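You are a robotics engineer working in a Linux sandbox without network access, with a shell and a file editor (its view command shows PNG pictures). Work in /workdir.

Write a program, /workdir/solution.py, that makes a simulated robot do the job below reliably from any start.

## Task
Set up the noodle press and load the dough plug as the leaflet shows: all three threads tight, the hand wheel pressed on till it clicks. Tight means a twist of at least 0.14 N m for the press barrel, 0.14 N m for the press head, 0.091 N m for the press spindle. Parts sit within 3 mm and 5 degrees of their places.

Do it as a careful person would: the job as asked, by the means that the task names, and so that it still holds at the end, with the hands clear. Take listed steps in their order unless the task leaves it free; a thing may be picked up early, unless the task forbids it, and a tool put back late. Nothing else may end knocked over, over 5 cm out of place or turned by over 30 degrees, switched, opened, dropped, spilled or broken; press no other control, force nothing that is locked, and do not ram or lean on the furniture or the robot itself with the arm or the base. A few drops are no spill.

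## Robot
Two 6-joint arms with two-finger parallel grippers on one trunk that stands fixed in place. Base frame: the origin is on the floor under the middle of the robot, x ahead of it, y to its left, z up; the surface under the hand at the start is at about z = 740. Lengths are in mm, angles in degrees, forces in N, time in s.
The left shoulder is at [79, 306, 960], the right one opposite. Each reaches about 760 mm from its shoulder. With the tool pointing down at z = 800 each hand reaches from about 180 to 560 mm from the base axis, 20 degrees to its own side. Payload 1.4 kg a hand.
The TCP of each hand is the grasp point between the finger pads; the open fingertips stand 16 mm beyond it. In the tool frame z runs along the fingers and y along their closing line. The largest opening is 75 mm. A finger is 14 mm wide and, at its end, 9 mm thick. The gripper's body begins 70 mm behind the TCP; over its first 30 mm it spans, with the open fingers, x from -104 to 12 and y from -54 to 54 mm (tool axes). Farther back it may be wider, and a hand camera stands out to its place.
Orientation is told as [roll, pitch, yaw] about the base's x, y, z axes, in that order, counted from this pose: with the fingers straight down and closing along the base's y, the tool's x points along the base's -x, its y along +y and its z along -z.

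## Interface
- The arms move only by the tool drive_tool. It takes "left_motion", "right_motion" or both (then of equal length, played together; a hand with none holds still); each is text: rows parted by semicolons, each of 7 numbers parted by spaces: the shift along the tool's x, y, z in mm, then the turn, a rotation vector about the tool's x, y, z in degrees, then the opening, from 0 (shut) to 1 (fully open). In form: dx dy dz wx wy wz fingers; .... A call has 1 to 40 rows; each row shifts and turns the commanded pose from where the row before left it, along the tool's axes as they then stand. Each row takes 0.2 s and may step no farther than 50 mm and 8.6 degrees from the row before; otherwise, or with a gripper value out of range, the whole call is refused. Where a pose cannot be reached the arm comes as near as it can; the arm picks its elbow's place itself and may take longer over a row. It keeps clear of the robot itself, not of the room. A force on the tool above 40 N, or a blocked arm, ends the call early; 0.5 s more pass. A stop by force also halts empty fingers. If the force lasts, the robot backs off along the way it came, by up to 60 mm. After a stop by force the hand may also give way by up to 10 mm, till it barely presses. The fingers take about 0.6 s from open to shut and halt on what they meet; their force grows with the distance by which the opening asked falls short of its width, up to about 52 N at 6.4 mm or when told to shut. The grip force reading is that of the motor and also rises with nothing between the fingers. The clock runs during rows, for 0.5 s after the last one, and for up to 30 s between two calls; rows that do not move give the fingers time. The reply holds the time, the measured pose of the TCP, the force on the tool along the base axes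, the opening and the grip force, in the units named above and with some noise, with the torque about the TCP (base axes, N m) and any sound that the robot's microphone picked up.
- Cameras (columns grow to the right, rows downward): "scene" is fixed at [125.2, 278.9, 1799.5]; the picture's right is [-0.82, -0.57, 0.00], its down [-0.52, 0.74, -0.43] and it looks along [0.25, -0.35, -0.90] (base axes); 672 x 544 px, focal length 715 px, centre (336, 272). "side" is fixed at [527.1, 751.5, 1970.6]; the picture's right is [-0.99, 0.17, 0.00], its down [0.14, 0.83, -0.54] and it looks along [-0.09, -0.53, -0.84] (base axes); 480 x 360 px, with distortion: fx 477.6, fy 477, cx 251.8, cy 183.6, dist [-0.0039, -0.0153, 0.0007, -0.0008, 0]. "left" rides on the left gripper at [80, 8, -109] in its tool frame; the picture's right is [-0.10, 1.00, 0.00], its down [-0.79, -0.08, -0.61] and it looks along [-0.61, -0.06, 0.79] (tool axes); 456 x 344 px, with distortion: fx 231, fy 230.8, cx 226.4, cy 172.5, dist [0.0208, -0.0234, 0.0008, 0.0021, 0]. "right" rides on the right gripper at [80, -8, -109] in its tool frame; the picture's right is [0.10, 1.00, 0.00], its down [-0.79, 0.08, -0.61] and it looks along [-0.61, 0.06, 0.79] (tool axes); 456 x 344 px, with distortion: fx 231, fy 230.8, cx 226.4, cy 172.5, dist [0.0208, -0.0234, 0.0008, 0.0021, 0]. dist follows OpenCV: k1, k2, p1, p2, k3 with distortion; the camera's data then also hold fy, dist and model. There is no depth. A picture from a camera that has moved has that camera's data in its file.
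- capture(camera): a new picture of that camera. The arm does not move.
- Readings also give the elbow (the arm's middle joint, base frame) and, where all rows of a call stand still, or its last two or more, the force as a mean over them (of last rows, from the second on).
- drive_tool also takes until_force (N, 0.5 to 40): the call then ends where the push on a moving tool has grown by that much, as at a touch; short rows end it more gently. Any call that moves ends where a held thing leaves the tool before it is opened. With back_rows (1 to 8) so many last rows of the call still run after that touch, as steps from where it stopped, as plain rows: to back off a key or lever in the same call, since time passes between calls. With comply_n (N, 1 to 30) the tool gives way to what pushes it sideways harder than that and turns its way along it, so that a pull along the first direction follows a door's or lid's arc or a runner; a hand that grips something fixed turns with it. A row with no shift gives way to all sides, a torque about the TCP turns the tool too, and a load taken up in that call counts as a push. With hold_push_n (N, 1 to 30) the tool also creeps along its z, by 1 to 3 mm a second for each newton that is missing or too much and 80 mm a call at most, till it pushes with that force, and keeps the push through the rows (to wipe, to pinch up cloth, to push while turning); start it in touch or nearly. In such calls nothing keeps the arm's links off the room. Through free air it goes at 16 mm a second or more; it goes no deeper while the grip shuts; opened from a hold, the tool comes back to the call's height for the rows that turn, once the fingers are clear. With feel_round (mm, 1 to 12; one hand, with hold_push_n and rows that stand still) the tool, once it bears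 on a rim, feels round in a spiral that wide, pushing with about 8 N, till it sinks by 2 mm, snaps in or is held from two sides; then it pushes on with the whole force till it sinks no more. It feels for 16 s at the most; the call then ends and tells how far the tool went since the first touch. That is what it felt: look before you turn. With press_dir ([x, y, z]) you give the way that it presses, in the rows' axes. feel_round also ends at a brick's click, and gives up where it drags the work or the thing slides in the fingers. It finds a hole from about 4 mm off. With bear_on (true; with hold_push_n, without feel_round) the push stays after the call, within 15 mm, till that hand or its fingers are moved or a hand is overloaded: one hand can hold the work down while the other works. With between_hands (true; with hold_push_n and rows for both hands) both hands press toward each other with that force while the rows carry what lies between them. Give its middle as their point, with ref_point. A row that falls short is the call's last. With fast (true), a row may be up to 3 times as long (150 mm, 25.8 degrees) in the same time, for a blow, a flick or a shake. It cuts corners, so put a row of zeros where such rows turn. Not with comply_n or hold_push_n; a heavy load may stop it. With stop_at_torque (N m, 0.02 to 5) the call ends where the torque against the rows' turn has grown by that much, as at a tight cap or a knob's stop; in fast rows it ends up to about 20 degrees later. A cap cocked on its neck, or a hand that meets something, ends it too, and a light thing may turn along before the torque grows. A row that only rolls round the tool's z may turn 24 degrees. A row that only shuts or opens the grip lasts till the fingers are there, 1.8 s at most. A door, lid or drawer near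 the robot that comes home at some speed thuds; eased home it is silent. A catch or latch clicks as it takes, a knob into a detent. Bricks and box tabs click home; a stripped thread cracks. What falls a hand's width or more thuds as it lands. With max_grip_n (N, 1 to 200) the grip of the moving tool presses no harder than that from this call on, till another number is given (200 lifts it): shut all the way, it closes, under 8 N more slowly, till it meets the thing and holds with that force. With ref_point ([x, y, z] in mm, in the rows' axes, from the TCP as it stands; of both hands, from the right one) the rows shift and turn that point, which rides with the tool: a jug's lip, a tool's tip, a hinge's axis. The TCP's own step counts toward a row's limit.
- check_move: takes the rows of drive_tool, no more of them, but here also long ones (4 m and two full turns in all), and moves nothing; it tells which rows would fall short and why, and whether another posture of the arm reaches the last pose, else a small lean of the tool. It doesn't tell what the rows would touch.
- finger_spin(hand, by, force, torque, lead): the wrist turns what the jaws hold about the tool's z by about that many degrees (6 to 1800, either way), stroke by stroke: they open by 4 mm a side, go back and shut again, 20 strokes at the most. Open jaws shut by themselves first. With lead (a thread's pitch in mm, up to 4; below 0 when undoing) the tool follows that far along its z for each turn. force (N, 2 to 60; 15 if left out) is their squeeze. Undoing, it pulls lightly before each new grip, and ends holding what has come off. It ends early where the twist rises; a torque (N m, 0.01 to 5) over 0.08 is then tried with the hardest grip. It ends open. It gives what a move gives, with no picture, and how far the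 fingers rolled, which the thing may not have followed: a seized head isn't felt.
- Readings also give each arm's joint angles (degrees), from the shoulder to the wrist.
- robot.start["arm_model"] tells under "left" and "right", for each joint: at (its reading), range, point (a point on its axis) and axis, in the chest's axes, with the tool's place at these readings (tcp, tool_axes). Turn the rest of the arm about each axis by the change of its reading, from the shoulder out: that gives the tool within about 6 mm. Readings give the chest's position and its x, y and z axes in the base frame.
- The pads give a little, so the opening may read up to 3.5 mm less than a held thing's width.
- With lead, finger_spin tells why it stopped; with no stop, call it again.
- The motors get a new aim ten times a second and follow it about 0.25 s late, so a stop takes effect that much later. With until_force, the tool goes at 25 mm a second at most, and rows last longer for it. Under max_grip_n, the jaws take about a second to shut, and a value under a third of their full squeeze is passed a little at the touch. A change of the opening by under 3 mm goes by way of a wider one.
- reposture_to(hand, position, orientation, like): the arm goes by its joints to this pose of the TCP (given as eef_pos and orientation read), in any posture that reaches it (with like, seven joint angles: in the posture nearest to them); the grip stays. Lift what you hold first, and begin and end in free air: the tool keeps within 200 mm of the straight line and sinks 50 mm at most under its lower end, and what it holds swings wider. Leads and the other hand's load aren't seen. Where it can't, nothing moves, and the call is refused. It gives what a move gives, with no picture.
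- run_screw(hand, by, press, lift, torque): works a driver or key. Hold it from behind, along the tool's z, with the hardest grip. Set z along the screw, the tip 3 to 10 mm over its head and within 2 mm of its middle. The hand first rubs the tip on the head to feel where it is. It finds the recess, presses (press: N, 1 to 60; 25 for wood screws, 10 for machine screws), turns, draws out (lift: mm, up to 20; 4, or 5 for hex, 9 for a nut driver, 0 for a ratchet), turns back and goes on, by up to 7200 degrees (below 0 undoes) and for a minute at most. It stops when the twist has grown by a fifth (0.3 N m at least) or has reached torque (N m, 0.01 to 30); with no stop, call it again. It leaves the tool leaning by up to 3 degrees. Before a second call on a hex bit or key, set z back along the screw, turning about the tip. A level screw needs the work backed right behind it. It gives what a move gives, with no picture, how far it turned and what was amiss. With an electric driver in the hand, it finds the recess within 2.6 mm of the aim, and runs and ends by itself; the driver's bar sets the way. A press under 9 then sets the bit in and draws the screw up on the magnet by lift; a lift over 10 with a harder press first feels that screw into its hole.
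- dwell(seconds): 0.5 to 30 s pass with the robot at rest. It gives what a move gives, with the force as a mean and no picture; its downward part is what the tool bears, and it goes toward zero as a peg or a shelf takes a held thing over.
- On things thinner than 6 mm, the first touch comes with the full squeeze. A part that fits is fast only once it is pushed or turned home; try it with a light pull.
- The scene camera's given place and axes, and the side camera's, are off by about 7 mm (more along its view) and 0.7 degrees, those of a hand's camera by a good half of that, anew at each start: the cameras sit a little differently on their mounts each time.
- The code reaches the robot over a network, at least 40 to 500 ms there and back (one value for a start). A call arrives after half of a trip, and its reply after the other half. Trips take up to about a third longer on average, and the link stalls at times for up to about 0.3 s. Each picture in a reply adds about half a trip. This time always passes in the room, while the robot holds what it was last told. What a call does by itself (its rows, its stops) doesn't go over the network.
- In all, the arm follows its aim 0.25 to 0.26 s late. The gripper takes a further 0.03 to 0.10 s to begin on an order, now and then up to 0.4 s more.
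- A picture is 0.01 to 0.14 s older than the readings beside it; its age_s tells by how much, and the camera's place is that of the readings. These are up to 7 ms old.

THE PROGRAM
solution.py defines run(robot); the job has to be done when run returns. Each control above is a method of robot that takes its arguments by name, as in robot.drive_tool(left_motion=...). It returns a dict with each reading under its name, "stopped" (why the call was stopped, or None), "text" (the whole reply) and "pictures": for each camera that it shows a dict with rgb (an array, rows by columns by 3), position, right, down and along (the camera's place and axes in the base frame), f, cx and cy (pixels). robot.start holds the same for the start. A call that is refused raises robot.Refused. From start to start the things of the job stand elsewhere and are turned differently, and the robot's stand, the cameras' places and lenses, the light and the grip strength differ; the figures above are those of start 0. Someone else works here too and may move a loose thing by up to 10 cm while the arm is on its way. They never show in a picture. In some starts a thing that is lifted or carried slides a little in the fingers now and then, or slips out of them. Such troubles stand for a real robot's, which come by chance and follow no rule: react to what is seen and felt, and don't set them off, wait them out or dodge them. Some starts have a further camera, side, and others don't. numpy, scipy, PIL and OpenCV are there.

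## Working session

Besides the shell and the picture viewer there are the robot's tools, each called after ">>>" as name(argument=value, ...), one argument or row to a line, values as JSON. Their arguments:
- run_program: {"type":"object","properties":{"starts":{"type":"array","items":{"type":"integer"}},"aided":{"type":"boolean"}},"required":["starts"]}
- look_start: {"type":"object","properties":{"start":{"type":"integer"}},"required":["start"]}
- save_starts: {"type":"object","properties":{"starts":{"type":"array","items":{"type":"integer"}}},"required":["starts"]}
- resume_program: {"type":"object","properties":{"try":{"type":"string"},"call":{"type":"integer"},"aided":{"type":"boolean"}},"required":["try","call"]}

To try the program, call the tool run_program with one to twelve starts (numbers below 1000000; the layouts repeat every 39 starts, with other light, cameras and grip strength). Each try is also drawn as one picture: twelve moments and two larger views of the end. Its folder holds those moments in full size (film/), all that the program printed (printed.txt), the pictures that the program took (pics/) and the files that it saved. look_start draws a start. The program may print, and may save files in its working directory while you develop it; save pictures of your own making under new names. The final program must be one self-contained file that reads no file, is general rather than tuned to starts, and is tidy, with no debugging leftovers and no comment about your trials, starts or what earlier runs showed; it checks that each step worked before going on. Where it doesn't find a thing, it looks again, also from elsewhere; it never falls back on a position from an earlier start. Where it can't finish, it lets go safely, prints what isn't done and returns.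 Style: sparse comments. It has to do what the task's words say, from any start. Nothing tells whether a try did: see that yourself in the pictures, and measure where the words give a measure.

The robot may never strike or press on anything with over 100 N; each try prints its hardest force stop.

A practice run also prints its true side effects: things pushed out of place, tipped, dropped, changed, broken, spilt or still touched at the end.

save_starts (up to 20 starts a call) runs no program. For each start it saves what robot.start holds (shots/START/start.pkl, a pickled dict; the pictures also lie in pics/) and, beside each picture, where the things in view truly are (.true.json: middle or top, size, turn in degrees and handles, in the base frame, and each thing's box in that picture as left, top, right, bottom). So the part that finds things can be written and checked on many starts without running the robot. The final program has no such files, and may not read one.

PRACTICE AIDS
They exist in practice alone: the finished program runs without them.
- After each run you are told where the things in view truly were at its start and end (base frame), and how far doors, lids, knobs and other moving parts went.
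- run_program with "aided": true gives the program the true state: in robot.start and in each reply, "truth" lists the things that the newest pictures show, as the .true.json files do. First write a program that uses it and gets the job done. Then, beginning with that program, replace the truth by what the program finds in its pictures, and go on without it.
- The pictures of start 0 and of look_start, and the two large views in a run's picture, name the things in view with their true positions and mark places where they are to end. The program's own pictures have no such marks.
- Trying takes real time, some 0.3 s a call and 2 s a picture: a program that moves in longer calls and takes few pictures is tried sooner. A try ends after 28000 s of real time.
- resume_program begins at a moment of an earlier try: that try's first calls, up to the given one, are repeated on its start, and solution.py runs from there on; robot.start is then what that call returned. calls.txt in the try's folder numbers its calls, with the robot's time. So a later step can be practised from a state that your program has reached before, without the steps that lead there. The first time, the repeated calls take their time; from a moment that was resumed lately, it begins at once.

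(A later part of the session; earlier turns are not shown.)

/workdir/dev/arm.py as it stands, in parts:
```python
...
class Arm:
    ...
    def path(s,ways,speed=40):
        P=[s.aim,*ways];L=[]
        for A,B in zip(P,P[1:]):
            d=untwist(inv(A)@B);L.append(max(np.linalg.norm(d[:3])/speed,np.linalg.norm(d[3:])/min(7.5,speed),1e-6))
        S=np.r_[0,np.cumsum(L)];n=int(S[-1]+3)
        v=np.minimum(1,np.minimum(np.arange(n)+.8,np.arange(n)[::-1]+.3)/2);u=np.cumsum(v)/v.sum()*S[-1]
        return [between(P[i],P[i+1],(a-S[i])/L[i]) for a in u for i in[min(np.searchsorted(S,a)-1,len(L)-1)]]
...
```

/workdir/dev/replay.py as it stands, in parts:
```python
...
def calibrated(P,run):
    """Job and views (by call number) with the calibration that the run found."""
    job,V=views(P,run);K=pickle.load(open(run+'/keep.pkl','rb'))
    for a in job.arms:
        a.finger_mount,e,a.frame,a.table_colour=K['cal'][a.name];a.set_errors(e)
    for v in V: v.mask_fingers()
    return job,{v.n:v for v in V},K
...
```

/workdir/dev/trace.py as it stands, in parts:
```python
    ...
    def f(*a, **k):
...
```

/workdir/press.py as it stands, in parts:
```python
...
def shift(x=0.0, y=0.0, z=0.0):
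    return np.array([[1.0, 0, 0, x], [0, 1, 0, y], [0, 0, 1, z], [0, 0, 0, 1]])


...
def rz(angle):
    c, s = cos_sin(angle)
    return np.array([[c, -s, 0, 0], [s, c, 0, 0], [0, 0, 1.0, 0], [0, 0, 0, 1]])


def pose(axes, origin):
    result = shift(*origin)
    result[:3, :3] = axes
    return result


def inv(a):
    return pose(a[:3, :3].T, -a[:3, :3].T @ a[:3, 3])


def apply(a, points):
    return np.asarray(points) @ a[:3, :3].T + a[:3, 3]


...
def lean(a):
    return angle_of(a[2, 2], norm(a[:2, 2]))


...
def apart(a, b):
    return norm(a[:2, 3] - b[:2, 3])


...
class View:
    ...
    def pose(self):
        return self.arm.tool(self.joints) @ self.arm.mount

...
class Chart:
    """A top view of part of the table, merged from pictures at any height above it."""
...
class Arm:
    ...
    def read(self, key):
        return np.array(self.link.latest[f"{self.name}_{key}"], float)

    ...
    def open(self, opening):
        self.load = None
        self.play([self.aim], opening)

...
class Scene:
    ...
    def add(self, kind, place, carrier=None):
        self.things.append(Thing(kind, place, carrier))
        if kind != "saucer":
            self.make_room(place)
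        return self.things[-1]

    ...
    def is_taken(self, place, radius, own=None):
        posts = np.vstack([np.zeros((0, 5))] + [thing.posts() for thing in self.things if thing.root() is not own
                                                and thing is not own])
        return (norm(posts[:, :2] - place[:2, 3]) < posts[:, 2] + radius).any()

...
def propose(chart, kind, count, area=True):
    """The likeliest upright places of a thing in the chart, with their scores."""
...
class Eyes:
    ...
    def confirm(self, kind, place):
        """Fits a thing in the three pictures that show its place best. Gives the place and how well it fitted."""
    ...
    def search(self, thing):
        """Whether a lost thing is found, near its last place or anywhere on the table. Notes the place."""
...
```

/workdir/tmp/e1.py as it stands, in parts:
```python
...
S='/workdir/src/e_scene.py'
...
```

View /workdir/tmp/m.png

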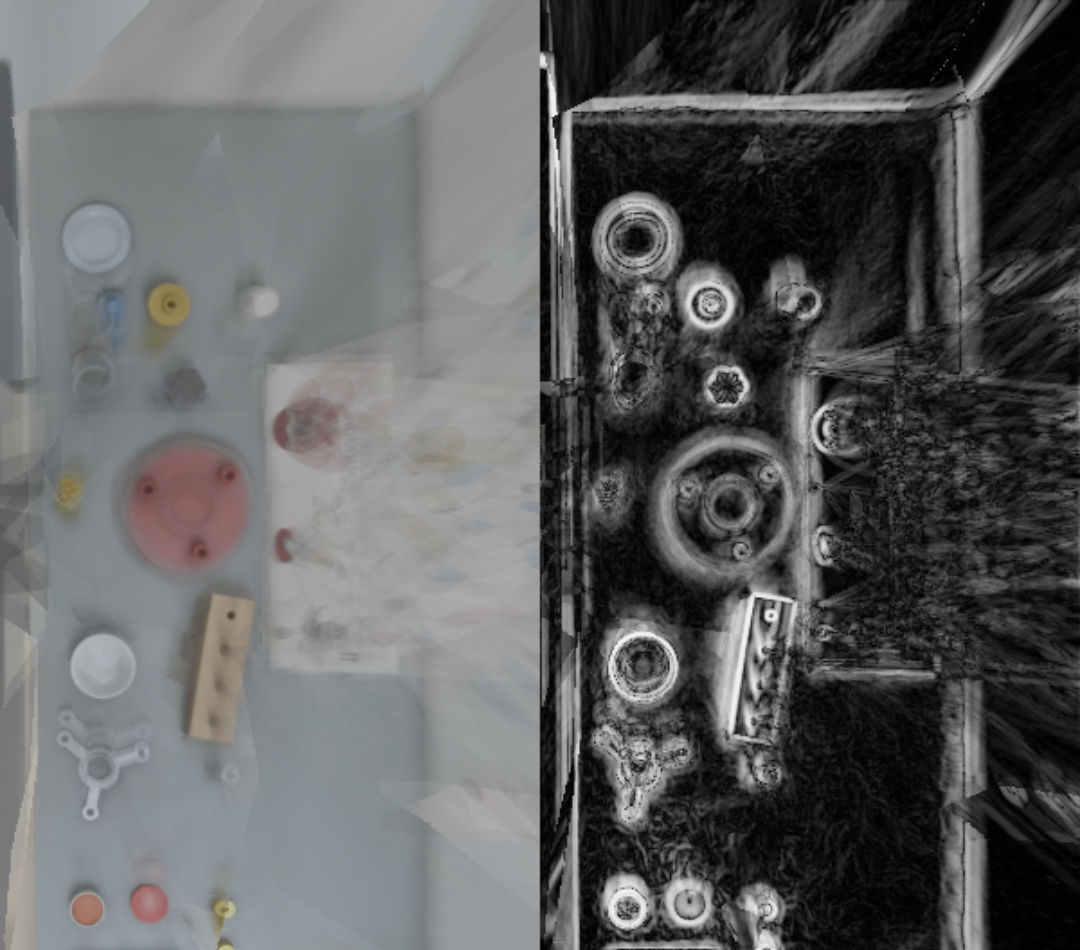

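```bash
cd /workdir && cat > tmp/idst.py <<'E'
import sys,glob,re,pickle;sys.path[:0]=['/workdir','/workdir/dev']
import press as P,numpy as np,replay,cv2
from multiprocessing import Pool
cv2.setNumThreads(1)
def one(run):
    job,V,K=replay.calibrated(P,run);T=open(run+'/trace.txt').read();n=int(re.findall(r'(\d+) +\S+ +calibrate',T)[-1])
    e=job.eyes;e.views=[v for v in V.values() if v.n<=n];job.scene.add(*K['things'][0]);job.scene.leaflet=K['leaflet']
    ch=P.Chart(e.views,*P.TABLE_AREA);things=dict(K['things']);things.setdefault('rack',P.shift(437,167,740)@P.rz(100));out=[]
    for kind in list(P.LOOKS)[1:]:
        if kind not in things: continue
        for pl,s in P.propose(ch,kind,8):
            true=P.apart(pl,things[kind])<8
            if kind=='plug' and 'saucer' in things and P.apart(pl,things['saucer'])<25: pl=P.shift(z=5)@pl
            elif job.scene.is_taken(pl,8): continue
            u,v,_=P.apply(P.inv(job.scene.leaflet),pl[:3,3])
            if u<0 or abs(v)>210: out.append((run,kind,true,s,e.confirm(kind,pl)[1]))
        job.scene.add(kind,things[kind])
    return out
if __name__=='__main__':
    R=sum(Pool(2).map(one,[r for r in sorted(glob.glob('runs/03[0124]_start*')) if r!='runs/034_start15']),[]);pickle.dump(R,open('tmp/idst.pkl','wb'))
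    for kind in list(P.LOOKS)[1:]:
        t=sorted([(round(m,2),round(s,2)) for r,k,tr,s,m in R if k==kind and tr],key=lambda x:2*x[0]+x[1]);f=sorted([(round(m,2),round(s,2)) for r,k,tr,s,m in R if k==kind and not tr],key=lambda x:-2*x[0]-x[1])
        print(kind,len(t),'worst true',[(float(a),float(b)) for a,b in t[:5]],'\n      best false',[(float(a),float(b)) for a,b in f[:5]])
E
time OMP_NUM_THREADS=1 python tmp/idst.py
```

```text
multiprocessing.pool.RemoteTraceback: 
"""
Traceback (most recent call last):
  File "/workdir/tmp/idst.py", line 6, in one
    job,V,K=replay.calibrated(P,run);T=open(run+'/trace.txt').read();n=int(re.findall(r'(\d+) +\S+ +calibrate',T)[-1])
            ~~~~~~~~~~~~~~~~~^^^^^^^
  File "/workdir/dev/replay.py", line 33, in calibrated
    job,V=views(P,run);K=pickle.load(open(run+'/keep.pkl','rb'))
          ~~~~~^^^^^^^
  File "/workdir/dev/replay.py", line 25, in views
    R=Replay(run);job=P.Job(R);V=[]
  File "/workdir/dev/replay.py", line 16, in __init__
    def __init__(s,run): s.L=load(run);s.start=s.L[0]['r'];s.i=0
                             ~~~~^^^^^
  File "/workdir/dev/replay.py", line 3, in load
    L=pickle.load(open(f'{run}/log.pkl','rb'))
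                  ~~~~^^^^^^^^^^^^^^^^^^^^^^^
FileNotFoundError: [Errno 2] No such file or directory: 'runs/030_start5/log.pkl'
"""

The above exception was the direct cause of the following exception:

Traceback (most recent call last):
  File "/workdir/tmp/idst.py", line 20, in <module>
    R=sum(Pool(2).map(one,[r for r in sorted(glob.glob('runs/03[0124]_start*')) if r!='runs/034_start15']),[]);pickle.dump(R,open('tmp/idst.pkl','wb'))
          ~~~~~~~~~~~^^^^^^^^^^^^^^^^^^^^^^^^^^^^^^^^^^^^^^^^^^^^^^^^^^^^^^^^^^^^^^^^^^^^^^^^^^^^^^^^^^^^^
FileNotFoundError: [Errno 2] No such file or directory: 'runs/030_start5/log.pkl'

real	4m15.486s
user	7m43.331s
sys	0m30.061s
```

```bash
cd /workdir && sed -i "s/03\[0124\]_start/03[24]_start/" tmp/idst.py && time OMP_NUM_THREADS=1 python tmp/idst.py
```

```text
rack 23 worst true [(0.74, 0.49), (0.74, 0.55), (0.78, 0.48), (0.76, 0.54), (0.78, 0.51)] 
      best false [(0.73, 0.29), (0.72, 0.27), (0.72, 0.26), (0.74, 0.21), (0.7, 0.23)]
head 23 worst true [(0.86, 0.28), (0.87, 0.28), (0.87, 0.33), (0.88, 0.35), (0.86, 0.44)] 
      best false [(0.71, -0.13), (0.72, -0.17), (0.71, -0.16), (0.69, -0.14), (0.68, -0.2)]
piston 23 worst true [(0.83, 0.09), (0.85, 0.27), (0.85, 0.27), (0.86, 0.27), (0.82, 0.36)] 
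      best false [(0.84, -0.07), (0.74, -0.1), (0.72, -0.1), (0.73, -0.14), (0.77, -0.23)]
die 23 worst true [(0.54, 0.7), (0.82, 0.15), (0.84, 0.47), (0.83, 0.61), (0.83, 0.64)] 
      best false [(0.9, -0.02), (0.88, 0.01), (0.89, -0.03), (0.89, -0.04), (0.9, -0.06)]
cradle 23 worst true [(0.8, 0.51), (0.82, 0.49), (0.83, 0.48), (0.83, 0.49), (0.87, 0.41)] 
      best false [(0.6, 0.06), (0.54, 0.09), (0.52, 0.1), (0.52, 0.08), (0.52, 0.07)]
dish 23 worst true [(0.84, 0.83), (0.85, 0.81), (0.85, 0.83), (0.85, 0.84), (0.88, 0.79)] 
      best false [(0.72, 0.61), (0.7, 0.62), (0.73, 0.5), (0.71, 0.53), (0.72, 0.46)]
saucer 23 worst true [(0.9, 0.71), (0.9, 0.73), (0.91, 0.71), (0.89, 0.76), (0.91, 0.72)] 
      best false [(0.89, 0.26), (0.91, 0.17), (0.88, 0.19), (0.88, 0.19), (0.9, 0.13)]
barrel 23 worst true [(0.84, 0.4), (0.8, 0.48), (0.84, 0.43), (0.8, 0.51), (0.84, 0.47)] 
      best false [(0.69, 0.13), (0.62, 0.22), (0.44, 0.33), (0.41, 0.39), (0.49, 0.21)]
wheel 23 worst true [(0.85, 0.38), (0.85, 0.39), (0.83, 0.6), (0.82, 0.62), (0.84, 0.6)] 
      best false [(0.86, 0.24), (0.87, 0.15), (0.8, 0.12), (0.77, 0.15), (0.81, 0.05)]
plug 23 worst true [(0.81, 0.49), (0.82, 0.52), (0.77, 0.66), (0.86, 0.52), (0.81, 0.64)] 
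      best false [(0.67, 0.35), (0.64, 0.39), (0.68, 0.3), (0.65, 0.14), (0.54, 0.19)]
spindle 23 worst true [(0.78, 0.25), (0.8, 0.23), (0.76, 0.38), (0.8, 0.33), (0.8, 0.34)] 
      best false [(0.65, 0.32), (0.67, 0.19), (0.65, 0.21), (0.64, 0.21), (0.65, 0.18)]
real	4m50.284s
user	8m44.353s
sys	0m29.702s
```

```bash
cd /workdir && grep -n -A22 '======== cradle' runs/034_start9/trace.txt | cut -c1-230 | head -40; echo; grep -n -A40 '======== plug' runs/034_start18/trace.txt | cut -c1-200 | head -44
```

```text
86: 200  384.8 fit_part ======== cradle cpu61
87- 202  389.7   track cradle True q0.82/466 [495.4 332.0 737.5] y118 l0.8 true[510 326 740] t0 err[-14.6 6.2 -2.5]
88- 205  394.0   track cradle True q0.79/478 [495.4 331.2 737.6] y117 l0.6 true[510 326 740] t0 err[-14.6 5.3 -2.4]
89- 208  398.8   shut F[-2 0 2] Mz-0.02 w48.6 z766.8
90- 208  398.8   take_hold left tilt28 q[-6 42 99 19 73 -37] left[2.9 0.4 1.7 0.1 0.2 0.0]
91- 210  401.2   load q0.74/408 best0.74 of 81   d [-1.1 -0.3 -0.5 0.5 1.0 -0.4] [488.6 329.2 765.7] y117 l1.8 true[503 325 766] t1 err[-14.4 4.3 -0.3]
92- 210  401.2 put berth [433.4 -115.2 829.0] y-4 l0.0
93- 213  412.7   load q0.76/406 best0.77 of 81   d [0.0 -0.1 0.5 -0.7 0.6 -0.1] [431.9 -113.4 851.6] y116 l0.7 true[444 -117 849] t2 err[-12.6 4.1 2.6]
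94- 213  412.7   track foot True q0.84/107 [430.9 -115.5 740.4] y-4 l0.5 true[443 -120 740] t0 err[-12.1 4.5 0.4]
95- 213  412.7 line_up TROUBLE the cradle cannot be brought to its place
96- 213  412.7 put TROUBLE the cradle cannot be brought to its place
97- 213  412.7 transfer TROUBLE the cradle cannot be brought to its place
98- 213  412.7 recover !! cradle true[444 -117 849] t2 err[-12.6 4.1 2.6]
99- 214  417.9 recover TROUBLE a move is out of reach
100- 214  417.9 recover !! cradle true[443 -117 849] t2 err[-11.6 4.1 2.6]
101- 215  418.7 recover TROUBLE a move is out of reach
102- 215  418.7 recover !! cradle true[443 -117 849] t2 err[-11.6 4.1 2.6]
103- 216  419.5 recover TROUBLE a move is out of reach
104- 216  419.5 recover !! cradle true[443 -117 849] t2 err[-11.6 4.1 2.6]
105- 217  420.3 recover TROUBLE a move is out of reach
106- 217  420.3 recover !! cradle true[443 -117 849] t2 err[-11.6 4.1 2.6]
107- 218  421.1 recover TROUBLE a move is out of reach
108- 218  421.1 recover !! cradle true[443 -117 849] t2 err[-11.6 4.1 2.6]

179: 389  732.6 fit_part ======== plug cpu89
180- 391  737.6   track plug True q0.87/127 [687.9 -353.1 741.5] y-0 l0.6 true[678 -347 740] t0 err[9.9 -6.1 1.5]
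181- 394  741.7   track plug True q0.85/125 [687.8 -352.7 741.8] y-0 l0.6 true[678 -347 740] t0 err[9.8 -5.7 1.8]
182- 397  746.5   shut F[-3 1 -0] Mz-0.01 w37.2 z781.9
183- 397  746.5   take_hold right tilt42 q[-6 66 56 19 85 -7] left[1.4 0.4 0.8 0.2 0.3 -0.3]
184- 399  748.9   load q0.86/99 best0.86 of 81   d [0.4 -1.5 -0.4 -0.5 0.6 0.2] [683.5 -353.6 767.3] y0 l2.0 true[673 -349 765] t2 err[10.5 -4.6 2.3]
185- 399  748.9 put berth [537.4 19.3 895.2] y24 l0.0
186- 402  758.3   load q0.84/98 best0.84 of 81   d [1.2 0.3 0.2 0.4 -1.4 -0.2] [539.0 19.5 947.8] y34 l0.8 true[526 20 947] t1 err[13.0 -0.5 0.8]
187- 402  758.3   track barrel True q0.85/149 [534.2 17.5 838.0] y24 l0.0 true[523 20 837] t0 err[11.2 -2.5 1.0]
188- 408  769.2   load q0.84/99 best0.85 of 81   d [-0.7 -0.0 -0.1 -0.1 0.7 0.0] [533.8 17.8 926.1] y34 l0.6 true[521 19 926] t1 err[12.8 -1.2 0.1]
189- 408  769.2   track barrel True q0.85/157 [534.8 17.8 837.8] y24 l0.6 true[523 20 837] t0 err[11.8 -2.2 0.8]
190- 408  769.2   line_up (10, None) tilt42 q[33 40 60 41 87 -3] bias[0.2 -0.5 -0.3 -0.2 0.3 -0.3]
191- 415  788.4   sink True off[-2.6 -1.0 -3.3] F[-1 -2 -1] Mz0.01 w37.2 z933.0 true[519 19 892] t1 err[13.0 -2.4 0.5]
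192- 418  792.3 check 
193- 421  794.9   track barrel True q0.00/0 best0.83 of 2 [534.4 16.1 838.1] y24 l0.4 true[521 20 837] t0 err[13.4 -3.9 1.1]
194- 423  797.1   track barrel True q0.89/10 best0.80 of 2 [532.8 16.2 837.7] y24 l0.4 true[521 20 837] t0 err[11.8 -3.8 0.7]
195- 425  800.5   track barrel True q0.00/0 best0.78 of 2 [532.5 18.0 837.0] y24 l0.4 true[521 20 837] t0 err[11.5 -2.0 -0.0]
196- 425  800.5 search !! plug cpu95
197- 428  809.3   suspects q0.00/0 best0.73 of 15 ['[393.7 -186.9 769.9] y71 l92.0', '[587.9 -275.5 759.0] y-109 l86.0'] true[519 19 855] t0 err[13.5 -1.0 -0.0]
198- 433  826.1   suspects q0.57/136 best0.64 of 10 [] true[519 19 855] t0 err[13.5 -1.0 -0.0]
199- 433  826.1   suspects q0.47/135 best0.47 of 10 [] true[519 19 855] t0 err[13.5 -1.0 -0.0]
200- 433  826.1   examine q0.36/118 best0.36 of 2 None
201- 437  833.8   suspects q0.51/137 best0.62 of 11 [] true[519 19 855] t0 err[13.5 -1.0 -0.0]
202- 437  833.8   suspects q0.45/137 best0.48 of 11 [] true[519 19 855] t0 err[13.5 -1.0 -0.0]
203- 437  833.8   examine q0.41/116 best0.41 of 2 None
204- 440  844.1   suspects q0.52/49 best0.74 of 14 ['[553.7 -16.1 754.1] y0 l0.1', '[529.7 -50.2 773.6] y36 l87.5'] true[519 19 855] t0 err[13.5 -1.0 -0.0]
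205- 445  862.5   suspects q0.34/124 best0.63 of 9 [] true[519 19 855] t0 err[13.5 -1.0 -0.0]
206- 445  862.5   suspects q0.56/131 best0.68 of 9 ['[562.2 -36.7 772.0] y130 l89.8'] true[519 19 855] t0 err[13.5 -1.0 -0.0]
207- 445  862.5   examine q0.54/83 best0.65 of 4 None
208- 449  871.7   suspects q0.45/137 best0.55 of 9 [] true[519 19 855] t0 err[13.5 -1.0 -0.0]
209- 449  871.7   suspects q0.55/131 best0.69 of 10 ['[515.8 -38.5 771.1] y49 l88.1', '[530.5 -23.4 773.9] y170 l91.7'] true[519 19 855] t0 err[13.5 -1.0 -0.0]
210- 449  871.7   examine q0.53/84 best0.69 of 6 None
211- 451  875.7   suspects q0.55/64 best0.71 of 14 ['[568.8 -29.4 773.2] y-117 l91.5', '[617.2 246.8 785.4] y78 l89.8'] true[519 19 855] t0 err[13.5 -1.0 -0.0]
212- 455  885.2   suspects q0.37/135 best0.77 of 10 ['[567.6 27.0 774.8] y151 l91.4', '[583.5 12.1 754.1] y-0 l0.2'] true[519 19 855] t0 err[13.5 -1.0 -0.0]
213- 455  885.2   suspects q0.34/119 best0.68 of 10 ['[577.7 14.6 753.1] y0 l0.2'] true[519 19 855] t0 err[13.5 -1.0 -0.0]
214- 455  885.2   examine q0.77/52 best0.81 of 8 None
215- 460  898.7   suspects q0.35/136 best0.60 of 10 [] true[519 19 855] t0 err[13.5 -1.0 -0.0]
216- 460  898.7   suspects q0.43/131 best0.62 of 11 [] true[519 19 855] t0 err[13.5 -1.0 -0.0]
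217- 460  898.7   examine q0.54/101 best0.56 of 2 None
218- 463  907.7   suspects q0.65/38 best0.65 of 14 ['[558.1 78.8 772.1] y-35 l90.2'] true[519 19 855] t0 err[13.5 -1.0 -0.0]
219- 468  924.9   suspects q0.48/115 best0.60 of 10 [] true[519 19 855] t0 err[13.5 -1.0 -0.0]
```

```bash
cd /workdir && cat > tmp/d9.py <<'E'
import sys,glob,re;sys.path[:0]=['/workdir','/workdir/dev']
import press as P,numpy as np,replay,cv2
np.set_printoptions(suppress=True,precision=1,linewidth=200)
run='runs/034_start9'
job,V,K=replay.calibrated(P,run);L=job.link.robot.L
print(L[0]['r']['arm_model']['left'])
print(L[213]['r']['left_joint angles'],V[213].joints)
E
python tmp/d9.py | cut -c1-1500; grep -h 'line_up (' runs/03[24]_start*/trace.txt | sed -E 's/.*q\[([^]]*)\].*/\1/' | awk '{print $3}' | sort -n | head -40 | tr '\n' ' '; echo;  grep -h 'take_hold [lr]' runs/03[24]_start*/trace.txt | sed -E 's/.*q\[([^]]*)\].*/\1/' | awk '{print $3}' | sort -n | sed -n '1,20p;$p' | tr '\n' ' '; cat tmp/plan.py
```

```text
{'at': [-16.17, 6.48, 0.0, 103.0, 70.47, 90.57, -16.01], 'range': [[-148.0, 173.0], [-88.0, 118.0], [0.0, 0.0], [2.0, 175.0], [-88.0, 88.0], [2.0, 178.0], [-118.0, 118.0]], 'point': [[60.0, 300.0, -40.9], [79.2, 305.5, 0.0], [79.2, 305.5, 0.0], [107.8, 313.8, 262.3], [348.9, 383.7, 237.2], [386.9, 394.8, 163.2], [348.9, 384.1, 127.9]], 'axis': [[0.0, 0.0, -1.0], [-0.2785, 0.9605, 0.0], [0.0, 0.0, 0.0], [-0.2785, 0.9605, 0.0], [-0.2785, 0.9605, 0.0], [0.9605, 0.2785, 0.0009], [0.0019, -0.0098, 1.0]], 'slides': [False, False, False, False, False, False, False], 'tcp': [304.6, 385.3, -3.0], 'tool_axes': [[-1.0, -0.0027, 0.0018], [-0.0027, 0.9999, 0.0098], [-0.0019, 0.0098, -1.0]]}
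38 40 41 43 43 44 46 46 49 49 49 50 50 50 50 50 51 51 51 52 52 52 52 52 52 53 53 53 53 53 53 53 53 54 54 54 54 54 55 55 
47 49 49 49 51 51 51 52 52 53 53 53 53 54 55 55 55 56 56 56 153 import sys,time;sys.path[:0]=['/workdir','/workdir/dev','/workdir/tmp']
import press as P,numpy as np,data,fake
from cal import NAMES,place
np.set_printoptions(suppress=True,precision=1,linewidth=200)
def one(job,k): return job.scene.all(k)[0]
def setup(s):
    job=P.Job(fake.Fake(P,s));sc=job.scene
    seen=[];sc.leaflet=None
    for t in data.truth(s):
        k=NAMES.get(t['name'])
        if not k: continue
        W=place(t)
        if any(k==a and P.apart(W,b)<10 for a,b in seen): continue
        seen.append((k,W))
        if k=='leaflet': sc.leaflet=W
        else: sc.add(k,W)
    if not sc.all('rack'):
        L=np.array([l.place[:2,3] for l in sc.all('leg')]);d=L[0]-L[-1]
        sc.add('rack',P.shift(*L.mean(0),740)@P.rz(P.angle_of(*d)))
    F=sc.all('foot')[0].place
    if sc.leaflet is None:
        xs=[t.place[0,3]+t.shape.radius*(t.kind!='rack') for t in sc.things if abs(t.place[1,3]-F[1,3])<200]
        sc.leaflet=P.shift(max(xs)+25,F[1,3],740)
    for l in sc.all('leg'): l.carrier=sc.all('rack')[0]
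    sc.charted=True
    job.eyes.bare_spots=np.array([(x,y,60) for x in range(220,600,30) for y in range(-400,400,30) if x<sc.leaflet[0,3]-40])
    return job,[k for k,_ in seen]
def dry(s):
    job,k=setup(s);sc=job.scene;out=[]
    for a in job.arms: sc.park(a)
    todo=[]
    for step in P.STEPS:
        if step.kind=='leg':
            foot=one(job,'foot').place
            sockets=sorted(range(3),key=lambda i:-P.apart(foot@P.shift(*P.SOCKETS[i]),job.arms[1].base))
            todo+=[(step,l,i) for l,i in zip(sorted(sc.all('leg'),key=lambda l:l.place[1,3]),sockets)]
        else: todo.append((step,one(job,step.kind),0))
    for step,thing,i in todo:
        t=time.time();b=job.berth(step,i);p=P.plan_transfer(sc,job.arms,step,thing,b);txt=step.kind[:4]+' '
        legs=[b]
        if p.cost>12:
            h=P.plan_relay(sc,job.arms,step,thing,b,job.eyes.bare_spots);txt+='(%.0f)'%p.cost+('R ' if h else 'NORELAY ')
            if h: legs=[h,b]
        for b in legs:
          try:
            p=P.plan_transfer(sc,job.arms,step,thing,b);a=p.arm
            if a is None: raise P.Trouble('noplan')
            tilt=P.lean(p.grasp@P.ry(180))
            job.eyes.take(a);sc.travel(a,a.reach(thing.place@p.grasp@P.shift(z=-step.clearance-10)),step.width+15)
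            a.glide(thing.place@p.grasp);a.load,a.hold=thing,P.inv(p.grasp);thing.carrier=None;(a.rise if sc.gauge(a,step.width,thing)(a.reach(P.shift(z=38)@a.tool(a.aim)))>2 else a.back_off)(P.LIFT)
            c,yaw,span=P.approach(a,sc.gauge(a,step.width+15,thing),step,b,a.hold,0)
            sc.travel(a,a.reach(P.shift(z=b.entry+10)@b.place@P.rz(yaw)@P.inv(a.hold)))
            txt+='%s%d/%.1f%s '%(a.name[0],round(tilt),p.cost,'[%d]'%(span[0]-span[1]) if span else '')
            a.glide(b.place@P.rz(yaw)@P.inv(a.hold));a.open(step.width+15);a.back_off(step.clearance)
          except P.Trouble as e: txt+='FAIL:'+str(e)
          thing.place=b.place
          for a in job.arms: a.load=None
        thing.place=job.seat(step,i);thing.carrier=one(job,step.guide)
        if p.cost>6 or s==22 or 'R' in txt or 'FAIL' in txt: out.append(txt+('T%.0f'%(time.time()-t) if time.time()-t>3 else ''))
    print(s,one(job,'foot').place[:2,3],'t%.0f'%job.link.latest['t'],'|'.join(out),flush=True)
if __name__=='__main__':
  for s in map(int,sys.argv[1:]): dry(s)Traceback (most recent call last):
  File "/workdir/tmp/d9.py", line 7, in <module>
    print(L[213]['r']['left_joint angles'],V[213].joints)
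          ~~~~~~~~~~~^^^^^^^^^^^^^^^^^^^^^
KeyError: 'left_joint angles'
```

```bash
cd /workdir && grep -A22 '======== dish' runs/034_start22/trace.txt | cut -c1-200; echo; for r in runs/03[24]_start*; do awk '/======== dish/{f=1} /======== leg/{f=0} f&&/  sink|  check/' $r/trace.txt | tail -2 | cut -c13-150 | tr '\n' ' '; echo; done
```

```text
  70  143.4 fit_part ======== dish cpu38
  72  177.5   track dish True q0.90/215 [524.0 253.3 739.8] y0 l0.4 true[538 249 740] t0 err[-14.0 4.3 -0.2]
  76  184.9   track dish True q0.89/199 [523.9 252.4 740.3] y0 l0.5 true[538 249 740] t0 err[-14.1 3.4 0.3]
  79  191.4   shut F[-3 -0 1] Mz0.02 w2.0 z770.1
  79  191.4   take_hold left tilt22 q[-7 47 91 28 72 37] left[0.2 -1.0 1.9 0.1 0.1 0.1]
  81  194.2   load q0.88/175 best0.88 of 81   d [2.7 -1.9 2.9 -4.4 -3.5 0.8] [522.4 249.9 772.3] y1 l5.1 true[536 248 767] t4 err[-13.6 1.9 5.3]
  81  194.2 put berth [252.9 -75.6 754.0] y9 l0.0
  84  205.3   load q0.89/174 best0.89 of 81   d [-0.4 0.3 0.4 0.4 0.2 -0.2] [254.4 -74.0 798.4] y-70 l0.7 true[273 -78 798] t1 err[-18.6 4.0 0.4]
  84  205.3   track foot True q0.86/354 [252.7 -76.1 740.4] y9 l0.1 true[272 -82 740] t0 err[-19.3 5.9 0.4]
  89  216.8   load q0.88/174 best0.88 of 81   d [-0.0 -0.0 0.1 -0.0 -0.0 -0.0] [253.1 -75.2 767.8] y-71 l0.3 true[272 -80 768] t1 err[-18.9 4.8 -0.2]
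  89  216.8   track foot True q0.84/297 [252.9 -76.1 740.8] y9 l0.1 true[272 -82 740] t0 err[-19.1 5.9 0.8]
  89  216.8   line_up (280, None) tilt17 q[47 43 89 42 73 20] bias[0.1 -0.2 -0.2 -0.2 -0.4 0.2]
  97  238.7   feel_round r1.7 f2.5 F[0 1 2] Mz0.01 w2.0 z787.6 true[271 -79 757] t1 err[-19.4 4.7 -0.6] 
  97  238.7   sink True off[-1.3 1.7 1.7] F[0 1 2] Mz0.01 w2.0 z787.6 true[271 -79 757] t1 err[-19.4 4.7 -0.6]
 100  244.0 check 
 101  244.0   check  q0.90/200 [-2.0 0.4 0.1 -1.0 3.4 0.0] true[271 -80 752] t4 err[-18.1 3.9 2.8]
 101  244.0 fit_part ======== leg cpu45
 103  248.9   track leg True q0.86/97 [377.0 203.9 745.8] y94 l0.3 true[394 198 746] t0 err[-17.0 5.9 -0.2]
 103  248.9   track rack True q0.79/200 [376.9 228.9 738.3] y95 l0.4 true[392 223 740] t0 err[-15.1 5.9 -1.7]
 103  248.9   track spindle True q0.78/118 best0.78 of 5 [382.8 74.4 740.1] y0 l0.3 true[399 69 740] t0 err[-16.2 5.4 0.1]
 106  254.5   track leg True q0.87/98 [377.6 203.8 745.9] y94 l0.2 true[394 198 746] t0 err[-16.4 5.8 -0.1]
 109  260.6   shut F[-2 0 -1] Mz0.02 w10.7 z813.7
 109  260.6   take_hold left tilt10 q[16 27 110 34 92 18] left[0.3 -0.2 0.8 -0.3 0.0 0.2]

  sink True off[-1.3 0.6 -0.3] F[1 -2 1] Mz-0.04 w3.4 z782.6 true[456 -85 753] t2 err[3.7 -0.2 0.9]   check  q0.87/166 [0.9 -3.0 -0.7 0.1 -0.8 -0.0] true[455 -85 754] t0 err[6.2 -0.7 0.3] 
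  sink True off[-1.4 -0.5 -0.7] F[0 1 3] Mz-0.01 w2.1 z786.2 true[335 0 754] t0 err[-0.5 -5.8 0.0]   check  q0.82/169 [-0.7 -1.6 -0.4 0.7 -0.4 0.0] true[335 0 754] t0 err[1.2 -5.2 1.0] 
  sink True off[0.8 1.2 -0.5] F[-1 -1 2] Mz0.00 w3.2 z782.7 true[283 -116 754] t0 err[-2.5 0.8 -0.5]   check  q0.89/185 [2.5 -0.4 -0.6 -0.4 0.3 -0.0] true[283 -116 754] t0 err[-3.5 -0.5 0.3] 
  sink True off[-1.1 -0.5 -0.5] F[-1 0 1] Mz0.00 w3.6 z783.2 true[373 -33 754] t0 err[12.4 -4.4 -0.5]   check  q0.85/172 [-1.2 -1.4 -0.1 0.3 -0.5 0.0] true[374 -33 754] t0 err[12.6 -3.9 0.0] 
  sink True off[-0.7 -2.0 0.4] F[1 2 3] Mz-0.06 w2.3 z785.1 true[322 -32 754] t0 err[-7.3 5.0 1.1]   check  q0.86/193 [0.1 -0.9 -0.9 -0.1 0.1 0.0] true[322 -32 754] t0 err[-6.7 7.2 1.0] 

  sink True off[-1.4 0.1 -1.4] F[-1 1 2] Mz-0.02 w4.3 z781.7 true[430 -38 754] t1 err[-7.5 6.4 -0.6]   check  q0.87/173 [-0.8 -2.4 -0.7 -0.4 -0.3 0.0] true[430 -38 754] t0 err[-5.9 6.3 1.0] 
  sink True off[-0.0 0.6 1.0] F[0 0 2] Mz0.02 w4.4 z769.5 true[416 -434 740] t0 err[14.0 4.6 1.1]   sink True off[-0.2 -0.1 1.6] F[-1 1 5] Mz0.01 w3.3 z770.5 true[417 -435 739] t1 err[13.0 5.3 2.8] 
  sink True off[-0.9 0.8 0.3] F[-1 1 1] Mz0.02 w3.5 z784.5 true[363 -205 755] t1 err[4.1 -2.8 -0.3]   check  q0.87/173 [-0.7 -1.4 -0.6 -0.2 -0.6 0.0] true[363 -206 754] t0 err[5.1 -2.6 0.5] 
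  sink True off[0.8 0.3 -3.1] F[2 1 1] Mz0.03 w2.7 z790.0 true[465 -76 752] t6 err[-3.6 9.3 -0.6]   check  q0.90/165 [1.2 -2.7 -0.7 -0.1 0.2 0.0] true[465 -76 754] t0 err[-4.4 9.0 0.6] 

  sink True off[-1.5 0.5 -0.6] F[-0 0 1] Mz-0.02 w1.9 z768.8 true[411 166 740] t0 err[-12.6 4.4 -0.9]   sink True off[-2.3 6.4 -3.7] F[-1 -1 0] Mz0.03 w3.6 z764.3 true[198 -635 734] t2 err[-10.5 2.1 1.3] 
  sink True off[0.1 -0.3 -0.7] F[0 -0 2] Mz-0.01 w4.6 z782.1 true[334 1 754] t1 err[1.9 -4.6 0.5]   check  q0.87/204 [1.1 -1.2 -0.9 0.3 -0.5 -0.0] true[334 1 754] t0 err[1.9 -4.1 1.3] 
  sink True off[0.2 -0.1 -1.7] F[1 -0 1] Mz-0.01 w2.7 z784.0 true[406 -80 754] t1 err[6.0 -10.8 -1.1]   check  q0.87/203 [-0.1 0.8 -0.9 0.3 -0.9 0.0] true[407 -81 754] t0 err[4.4 -9.7 0.0] 
  sink True off[-0.7 0.1 -1.3] F[1 0 1] Mz0.01 w3.7 z783.1 true[392 -55 754] t0 err[3.3 -1.6 -1.1]   check  q0.88/203 [4.0 1.2 -1.0 0.7 -0.5 -0.0] true[393 -56 754] t0 err[3.4 -0.6 0.5] 
  sink True off[-0.4 -0.2 -1.5] F[-0 0 1] Mz-0.01 w3.7 z782.4 true[416 -75 754] t0 err[-23.2 3.9 -1.3]   check  q0.89/210 [-1.2 0.9 -0.8 -0.0 -0.4 0.0] true[417 -75 754] t0 err[-23.7 4.0 0.4] 
  sink True off[-0.3 -0.2 -0.6] F[-0 -0 1] Mz-0.05 w2.5 z783.6 true[365 -199 754] t0 err[2.7 1.7 0.5]   check  q0.81/207 [0.6 -3.2 -0.1 -0.8 -0.4 0.0] true[366 -200 754] t0 err[2.2 2.9 1.2] 
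  sink True off[-1.2 -0.5 -1.0] F[-1 -0 1] Mz0.03 w4.2 z785.4 true[326 -33 754] t1 err[3.6 -1.7 0.2]   check  q0.89/203 [-0.6 -0.3 -1.4 0.2 -0.2 0.0] true[326 -33 754] t0 err[5.1 -1.0 1.5] 
  sink True off[-0.3 0.4 -1.5] F[2 -1 0] Mz-0.01 w3.7 z781.6 true[521 22 754] t1 err[15.2 -3.3 -1.1]   check  q0.89/205 [-0.5 -1.5 -1.3 -0.5 -0.6 0.0] true[521 22 754] t0 err[15.6 -3.8 0.5] 
  sink True off[0.5 0.7 -1.6] F[-1 0 -1] Mz0.01 w3.2 z782.0 true[322 -135 754] t0 err[2.4 -1.5 -1.3]   check  q0.89/203 [0.9 -0.8 -1.4 -0.5 0.7 -0.0] true[322 -135 754] t0 err[1.7 -2.1 0.4] 
  sink True off[-1.3 1.7 1.7] F[0 1 2] Mz0.01 w2.0 z787.6 true[271 -79 757] t1 err[-19.4 4.7 -0.6]   check  q0.90/200 [-2.0 0.4 0.1 -1.0 3.4 0.0] true[271 -80 752] t4 err[-18.1 3.9 2.8] 
  sink True off[-0.2 0.1 -1.4] F[-1 -1 0] Mz0.00 w3.0 z783.1 true[294 32 754] t1 err[6.4 8.7 -0.7]   check  q0.88/194 [0.0 -1.4 -0.7 0.0 0.2 0.0] true[294 32 754] t0 err[6.8 8.6 0.7] 
  sink True off[-1.0 -0.2 0.2] F[2 -1 1] Mz-0.01 w2.1 z783.5 true[481 -174 754] t0 err[-8.9 1.0 -0.1]   check  q0.89/203 [0.6 -0.5 -1.0 0.1 0.0 0.0] true[481 -174 754] t0 err[-7.7 1.3 -0.1] 
  sink True off[-0.7 -1.0 -0.2] F[0 -0 2] Mz-0.03 w4.1 z782.1 true[443 -121 754] t0 err[-10.9 3.7 -0.1]   check  q0.88/197 [0.0 1.5 -0.7 -0.2 0.2 -0.0] true[443 -118 754] t0 err[-10.3 1.8 0.3] 
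```

```bash
cd /workdir && cat > tmp/chk.py <<'E'
import sys,glob,re,collections,numpy as np
np.set_printoptions(suppress=True,precision=1,linewidth=200)
D=collections.defaultdict(list);S=collections.defaultdict(list)
for f in sum((sorted(glob.glob(f'runs/{r}_start*/trace.txt')) for r in sys.argv[1:]),[]):
    for l in open(f):
        m=re.search(r'======== (\w+)',l)
        if m: k=m[1]
        m=re.search(r'  check (.*?)q(\S+)/(\d+) \[(.*?)\]',l)
        if m: v=np.array(m[4].split(),float);D[k].append([float(m[2]),int(m[3]),np.hypot(*v[:2]),v[2],np.hypot(*v[3:5]),bool(m[1].strip())])
        m=re.search(r'  sink True off\[(.*?)\]',l)
        if m: S[k].append(float(m[1].split()[2]))
for k,v in D.items():
    v=np.array(v);print(k,len(v),'multi',int(v[:,5].sum()),'q',np.sort(v[:,0])[:3]*100,'n',np.sort(v[:,1])[:3],'xy',np.sort(v[:,2])[-3:],'z',np.sort(v[:,3])[[0,1,-2,-1]],'lean',np.sort(v[:,4])[-4:],'sink',np.sort(S[k])[[0,-4,-3,-2,-1]])
E
python tmp/chk.py 032 034
```

```text
dish 20 multi 0 q [81. 82. 85.] n [165. 166. 169.] xy [3.1 3.3 4.2] z [-1.4 -1.4 -0.1  0.1] lean [0.9 0.9 0.9 3.5] sink [-3.7  1.6  1.7  1.9  2.3]
leg 57 multi 0 q [73. 74. 76.] n [96. 99. 99.] xy [1.8 2.  2.2] z [-3.2 -2.4  1.4  3.1] lean [1.6 1.7 1.7 1.8] sink [-2.7  0.5  0.5  0.6  2.5]
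cradle 17 multi 0 q [74. 78. 78.] n [426. 432. 450.] xy [1.7 1.8 1.9] z [-1.4 -1.3  0.   0.5] lean [0.8 0.9 0.9 0.9] sink [-1.4 -0.3 -0.2  0.   0.3]
die 17 multi 0 q [85. 86. 87.] n [46. 50. 62.] xy [1.9 2.  2.1] z [-2.8 -2.   0.8  2.9] lean [2.3 2.4 3.  4.1] sink [-2.9 -0.6 -0.4  0.8  1.4]
barrel 17 multi 0 q [78. 79. 79.] n [285. 286. 287.] xy [2.8 3.2 4.4] z [-0.5 -0.3  2.   2.1] lean [1.  1.1 1.2 1.3] sink [-0.7  2.   2.2  2.3  2.5]
plug 16 multi 0 q [81. 81. 82.] n [28. 33. 35.] xy [2.5 2.5 4. ] z [-2.6 -2.5 -0.8 -0.8] lean [2.3 2.6 2.6 3.3] sink [-3.6 -0.9 -0.8 -0.8 -0.5]
piston 15 multi 0 q [77. 80. 81.] n [54. 58. 60.] xy [2.4 3.6 3.6] z [-3.2 -3.   0.1  0.4] lean [2.6 2.7 2.9 4.5] sink [-4.  -1.2 -1.2 -0.7 -0.3]
head 14 multi 0 q [79. 84. 84.] n [190. 202. 202.] xy [3.5 3.6 3.7] z [-1.3 -1.   0.8  0.9] lean [0.8 0.9 1.1 1.1] sink [-0.5  1.3  1.4  1.4  2.4]
spindle 14 multi 0 q [81. 81. 82.] n [ 98.  99. 100.] xy [2.2 2.3 3. ] z [-2.8 -2.5  0.7  1.3] lean [1.2 1.6 2.  2.2] sink [-3.5 -0.6 -0.3 -0.1  0.2]
wheel 14 multi 0 q [88. 88. 88.] n [92. 92. 93.] xy [2.4 2.6 3.3] z [-2.1 -1.4  0.9  1.3] lean [1.3 1.8 1.9 1.9] sink [-4.7 -1.6 -1.3 -0.7 -0.7]
```

```bash
cd /workdir && for s in 18 14; do grep -E 'examine|search' runs/034_start$s/trace.txt | cut -c1-160 | head -24; done; grep -E 'examine|search' runs/03[1234]_start*/trace.txt | grep -v -E '034_start(18|14|15)' | cut -c1-190 | head -30
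```

```text
 425  800.5 search !! plug cpu95
 433  826.1   examine q0.36/118 best0.36 of 2 None
 437  833.8   examine q0.41/116 best0.41 of 2 None
 445  862.5   examine q0.54/83 best0.65 of 4 None
 449  871.7   examine q0.53/84 best0.69 of 6 None
 455  885.2   examine q0.77/52 best0.81 of 8 None
 460  898.7   examine q0.54/101 best0.56 of 2 None
 468  924.9   examine q0.53/126 best0.75 of 4 None
 474  942.1   examine q0.76/90 best0.78 of 22 [422.2 535.5 756.8] y-59 l94.4
 474  942.1   search !! True [422.2 535.5 756.8] y-59 l94.4 true[519 19 855] t0 err[-96.8 516.5 -98.2] cpu130
 199  421.9 search !! leg cpu78
 207  456.1   examine q0.72/112 best0.81 of 22 [514.4 -22.0 743.6] y-6 l90.0
 207  456.1   search !! True [514.4 -22.0 743.6] y-6 l90.0 true[438 146 746] t0 err[76.4 -168.0 -2.4] cpu91
runs/031_start0/trace.txt: 254  523.6 search !! cradle cpu38
runs/031_start0/trace.txt: 266  563.5   examine q0.37/500 best0.45 of 2 None
runs/031_start0/trace.txt: 274  587.0   examine q0.47/486 best0.48 of 2 None
runs/031_start0/trace.txt: 278  595.1   examine q0.48/496 best0.55 of 2 None
runs/031_start0/trace.txt: 291  631.6   examine q0.30/280 best0.30 of 2 None
runs/031_start0/trace.txt: 295  638.9   examine q0.33/402 best0.38 of 2 None
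runs/031_start0/trace.txt: 303  667.0   examine q0.37/357 best0.46 of 2 None
runs/031_start0/trace.txt: 312  690.8   examine q0.31/499 best0.34 of 2 None
runs/031_start0/trace.txt: 321  714.1   examine q0.29/304 best0.30 of 2 None
runs/031_start0/trace.txt: 327  729.9   examine q0.57/352 best0.57 of 2 None
runs/031_start0/trace.txt: 333  745.4   examine q0.56/336 best0.56 of 2 None
runs/031_start0/trace.txt: 339  759.3   examine q0.41/225 best0.41 of 2 None
runs/031_start0/trace.txt: 359  816.9   examine q0.34/537 best0.34 of 2 None
runs/031_start0/trace.txt: 371  853.8   examine q0.35/311 best0.37 of 2 None
runs/031_start0/trace.txt: 381  883.0   examine q0.41/333 best0.41 of 2 None
runs/031_start0/trace.txt: 393  918.8   search !! False [364.1 371.8 739.7] y14 l0.3 true[487 -86 783] t0 err[-122.5 458.1 -43.3] cpu157
runs/031_start5/trace.txt: 448  950.1 search !! spindle cpu42
runs/031_start5/trace.txt: 454  965.6   examine q0.47/126 best0.53 of 2 None
runs/031_start5/trace.txt: 458  973.0   examine q0.53/122 best0.57 of 2 None
runs/031_start5/trace.txt: 464  993.6   examine q0.81/117 best0.81 of 22 [500.5 570.4 750.4] y-79 l88.1
runs/031_start5/trace.txt: 464  993.6   search !! True [500.5 570.4 750.4] y-79 l88.1 true[515 540 735] t90 err[-14.5 30.4 15.4] cpu61
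runs/032_start1/trace.txt: 290  657.7 search !! cradle cpu65
runs/032_start1/trace.txt: 296  670.6   examine q0.83/538 best0.83 of 10 [392.7 300.0 738.5] y37 l1.0
runs/032_start1/trace.txt: 296  670.6   search !! True [392.7 300.0 738.5] y37 l1.0 true[389 305 740] t0 err[3.4 -4.9 -1.5] cpu69
runs/032_start9/trace.txt: 183  370.4 search !! dish cpu54
runs/032_start9/trace.txt: 193  389.9   examine q0.40/183 best0.40 of 2 None
runs/032_start9/trace.txt: 197  399.8   examine q0.30/183 best0.30 of 2 None
runs/032_start9/trace.txt: 203  412.2   examine q0.39/162 best0.43 of 2 None
runs/032_start9/trace.txt: 207  419.6   examine q0.71/183 best0.72 of 4 None
runs/032_start9/trace.txt: 213  430.4   examine q0.47/183 best0.47 of 2 None
```

```bash
cd /workdir && cat > tmp/ph.py <<'E'
import sys,glob,re;sys.path[:0]=['/workdir','/workdir/dev']
import press as P,numpy as np,replay,cv2
np.set_printoptions(suppress=True,precision=2,linewidth=200)
for run in ['034_start18','034_start14','034_start17','031_start5','032_start9','031_start0']:
    run='runs/'+run
    job,V,K=replay.calibrated(P,run);T=open(run+'/trace.txt').read();n=int(re.findall(r'(\d+) +\S+ +calibrate',T)[-1])
    e=job.eyes;e.views=[v for v in V.values() if v.n<=n]
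    out={}
    for f in K['fits']:
        W=V[f[0]].pose@f[3]
        if P.lean(W)>12 and f[4]*min(1,f[5]/30)>.72 and f[7] is None:
            out.setdefault((f[1],*map(int,np.round(W[:2,3]/25)*25)),[]).append((round(float(f[4]),2),round(float(e.confirm(f[1],W)[1]),2)))
    print(run,{k:sorted(v)[::-1][:2] for k,v in out.items()})
E
python tmp/ph.py; grep -E 'examine|search' runs/034_start17/trace.txt | cut -c1-160
```

```text
runs/034_start18 {('plug', 400, -175): [(0.78, 0.39)], ('plug', 600, -275): [(0.73, 0.48)], ('plug', 600, 225): [(0.72, 0.57)], ('plug', 525, -50): [(0.72, 0.0)], ('plug', 575, 25): [(0.81, 0.47), (0.77, 0.44)], ('plug', 575, -25): [(0.77, 0.51)], ('plug', 525, 100): [(0.73, 0.48)], ('plug', 550, 100): [(0.75, 0.46)], ('plug', 425, 575): [(0.8, 0.72)], ('plug', 400, 525): [(0.85, 0.77), (0.78, 0.71)], ('plug', 425, 525): [(0.81, 0.74), (0.8, 0.8)], ('plug', 375, 550): [(0.76, 0.66), (0.75, 0.66)], ('plug', 425, 550): [(0.77, 0.69), (0.76, 0.7)], ('plug', 400, 550): [(0.73, 0.74), (0.72, 0.77)]}
runs/034_start14 {('leg', 425, 50): [(0.77, 0.73), (0.75, 0.55)], ('leg', 450, 150): [(0.81, 0.29), (0.8, 0.26)], ('leg', 500, -125): [(0.76, 0.7)], ('leg', 475, 225): [(0.73, 0.0)], ('leg', 325, 275): [(0.74, 0.74)], ('leg', 525, 75): [(0.86, 0.75), (0.78, 0.76)], ('leg', 425, 75): [(0.73, 0.61)], ('leg', 500, -25): [(0.81, 0.45), (0.75, 0.72)], ('leg', 325, 250): [(0.74, 0.46)], ('leg', 275, 250): [(0.75, 0.57)], ('leg', 525, -25): [(0.81, 0.57), (0.77, 0.53)], ('leg', 525, 0): [(0.81, 0.77), (0.81, 0.59)], ('leg', 525, 100): [(0.79, 0.76), (0.79, 0.76)], ('leg', 525, 50): [(0.77, 0.73)], ('leg', 525, 25): [(0.76, 0.76)], ('leg', 500, 0): [(0.79, 0.75), (0.78, 0.75)], ('leg', 500, 50): [(0.75, 0.73)], ('leg', 500, 100): [(0.76, 0.75)]}
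runs/034_start17 {('plug', 625, -225): [(0.79, 0.18)], ('plug', 425, -525): [(0.79, 0.73), (0.75, 0.64)], ('plug', 425, -500): [(0.76, 0.78), (0.76, 0.78)], ('plug', 450, -525): [(0.75, 0.74), (0.74, 0.75)], ('plug', 450, -500): [(0.77, 0.57), (0.76, 0.56)]}
runs/031_start5 {('spindle', 575, 150): [(0.73, 0.61)], ('spindle', 800, 400): [(0.75, 0.63)], ('spindle', 500, 575): [(0.83, 0.05), (0.82, 0.08)], ('spindle', 500, 700): [(0.79, 0.69)], ('spindle', 475, 700): [(0.77, 0.64)], ('spindle', 500, 625): [(0.77, 0.0)], ('spindle', 475, 625): [(0.76, 0.58)], ('spindle', 500, 500): [(0.78, 0.07), (0.77, 0.07)], ('spindle', 500, 550): [(0.79, 0.1), (0.79, 0.06)], ('spindle', 475, 525): [(0.72, 0.08)], ('spindle', 525, 550): [(0.76, 0.05), (0.76, 0.04)], ('spindle', 525, 500): [(0.73, 0.05)]}
runs/032_start9 {}
runs/031_start0 {}
 324  687.8 search !! plug cpu84
 330  702.5   examine q0.89/136 best0.89 of 22 [433.7 -514.0 740.8] y0 l0.1
 330  702.5   search !! True [433.7 -514.0 740.8] y0 l0.1 true[434 -510 740] t0 err[-0.3 -4.0 0.8] cpu91
```

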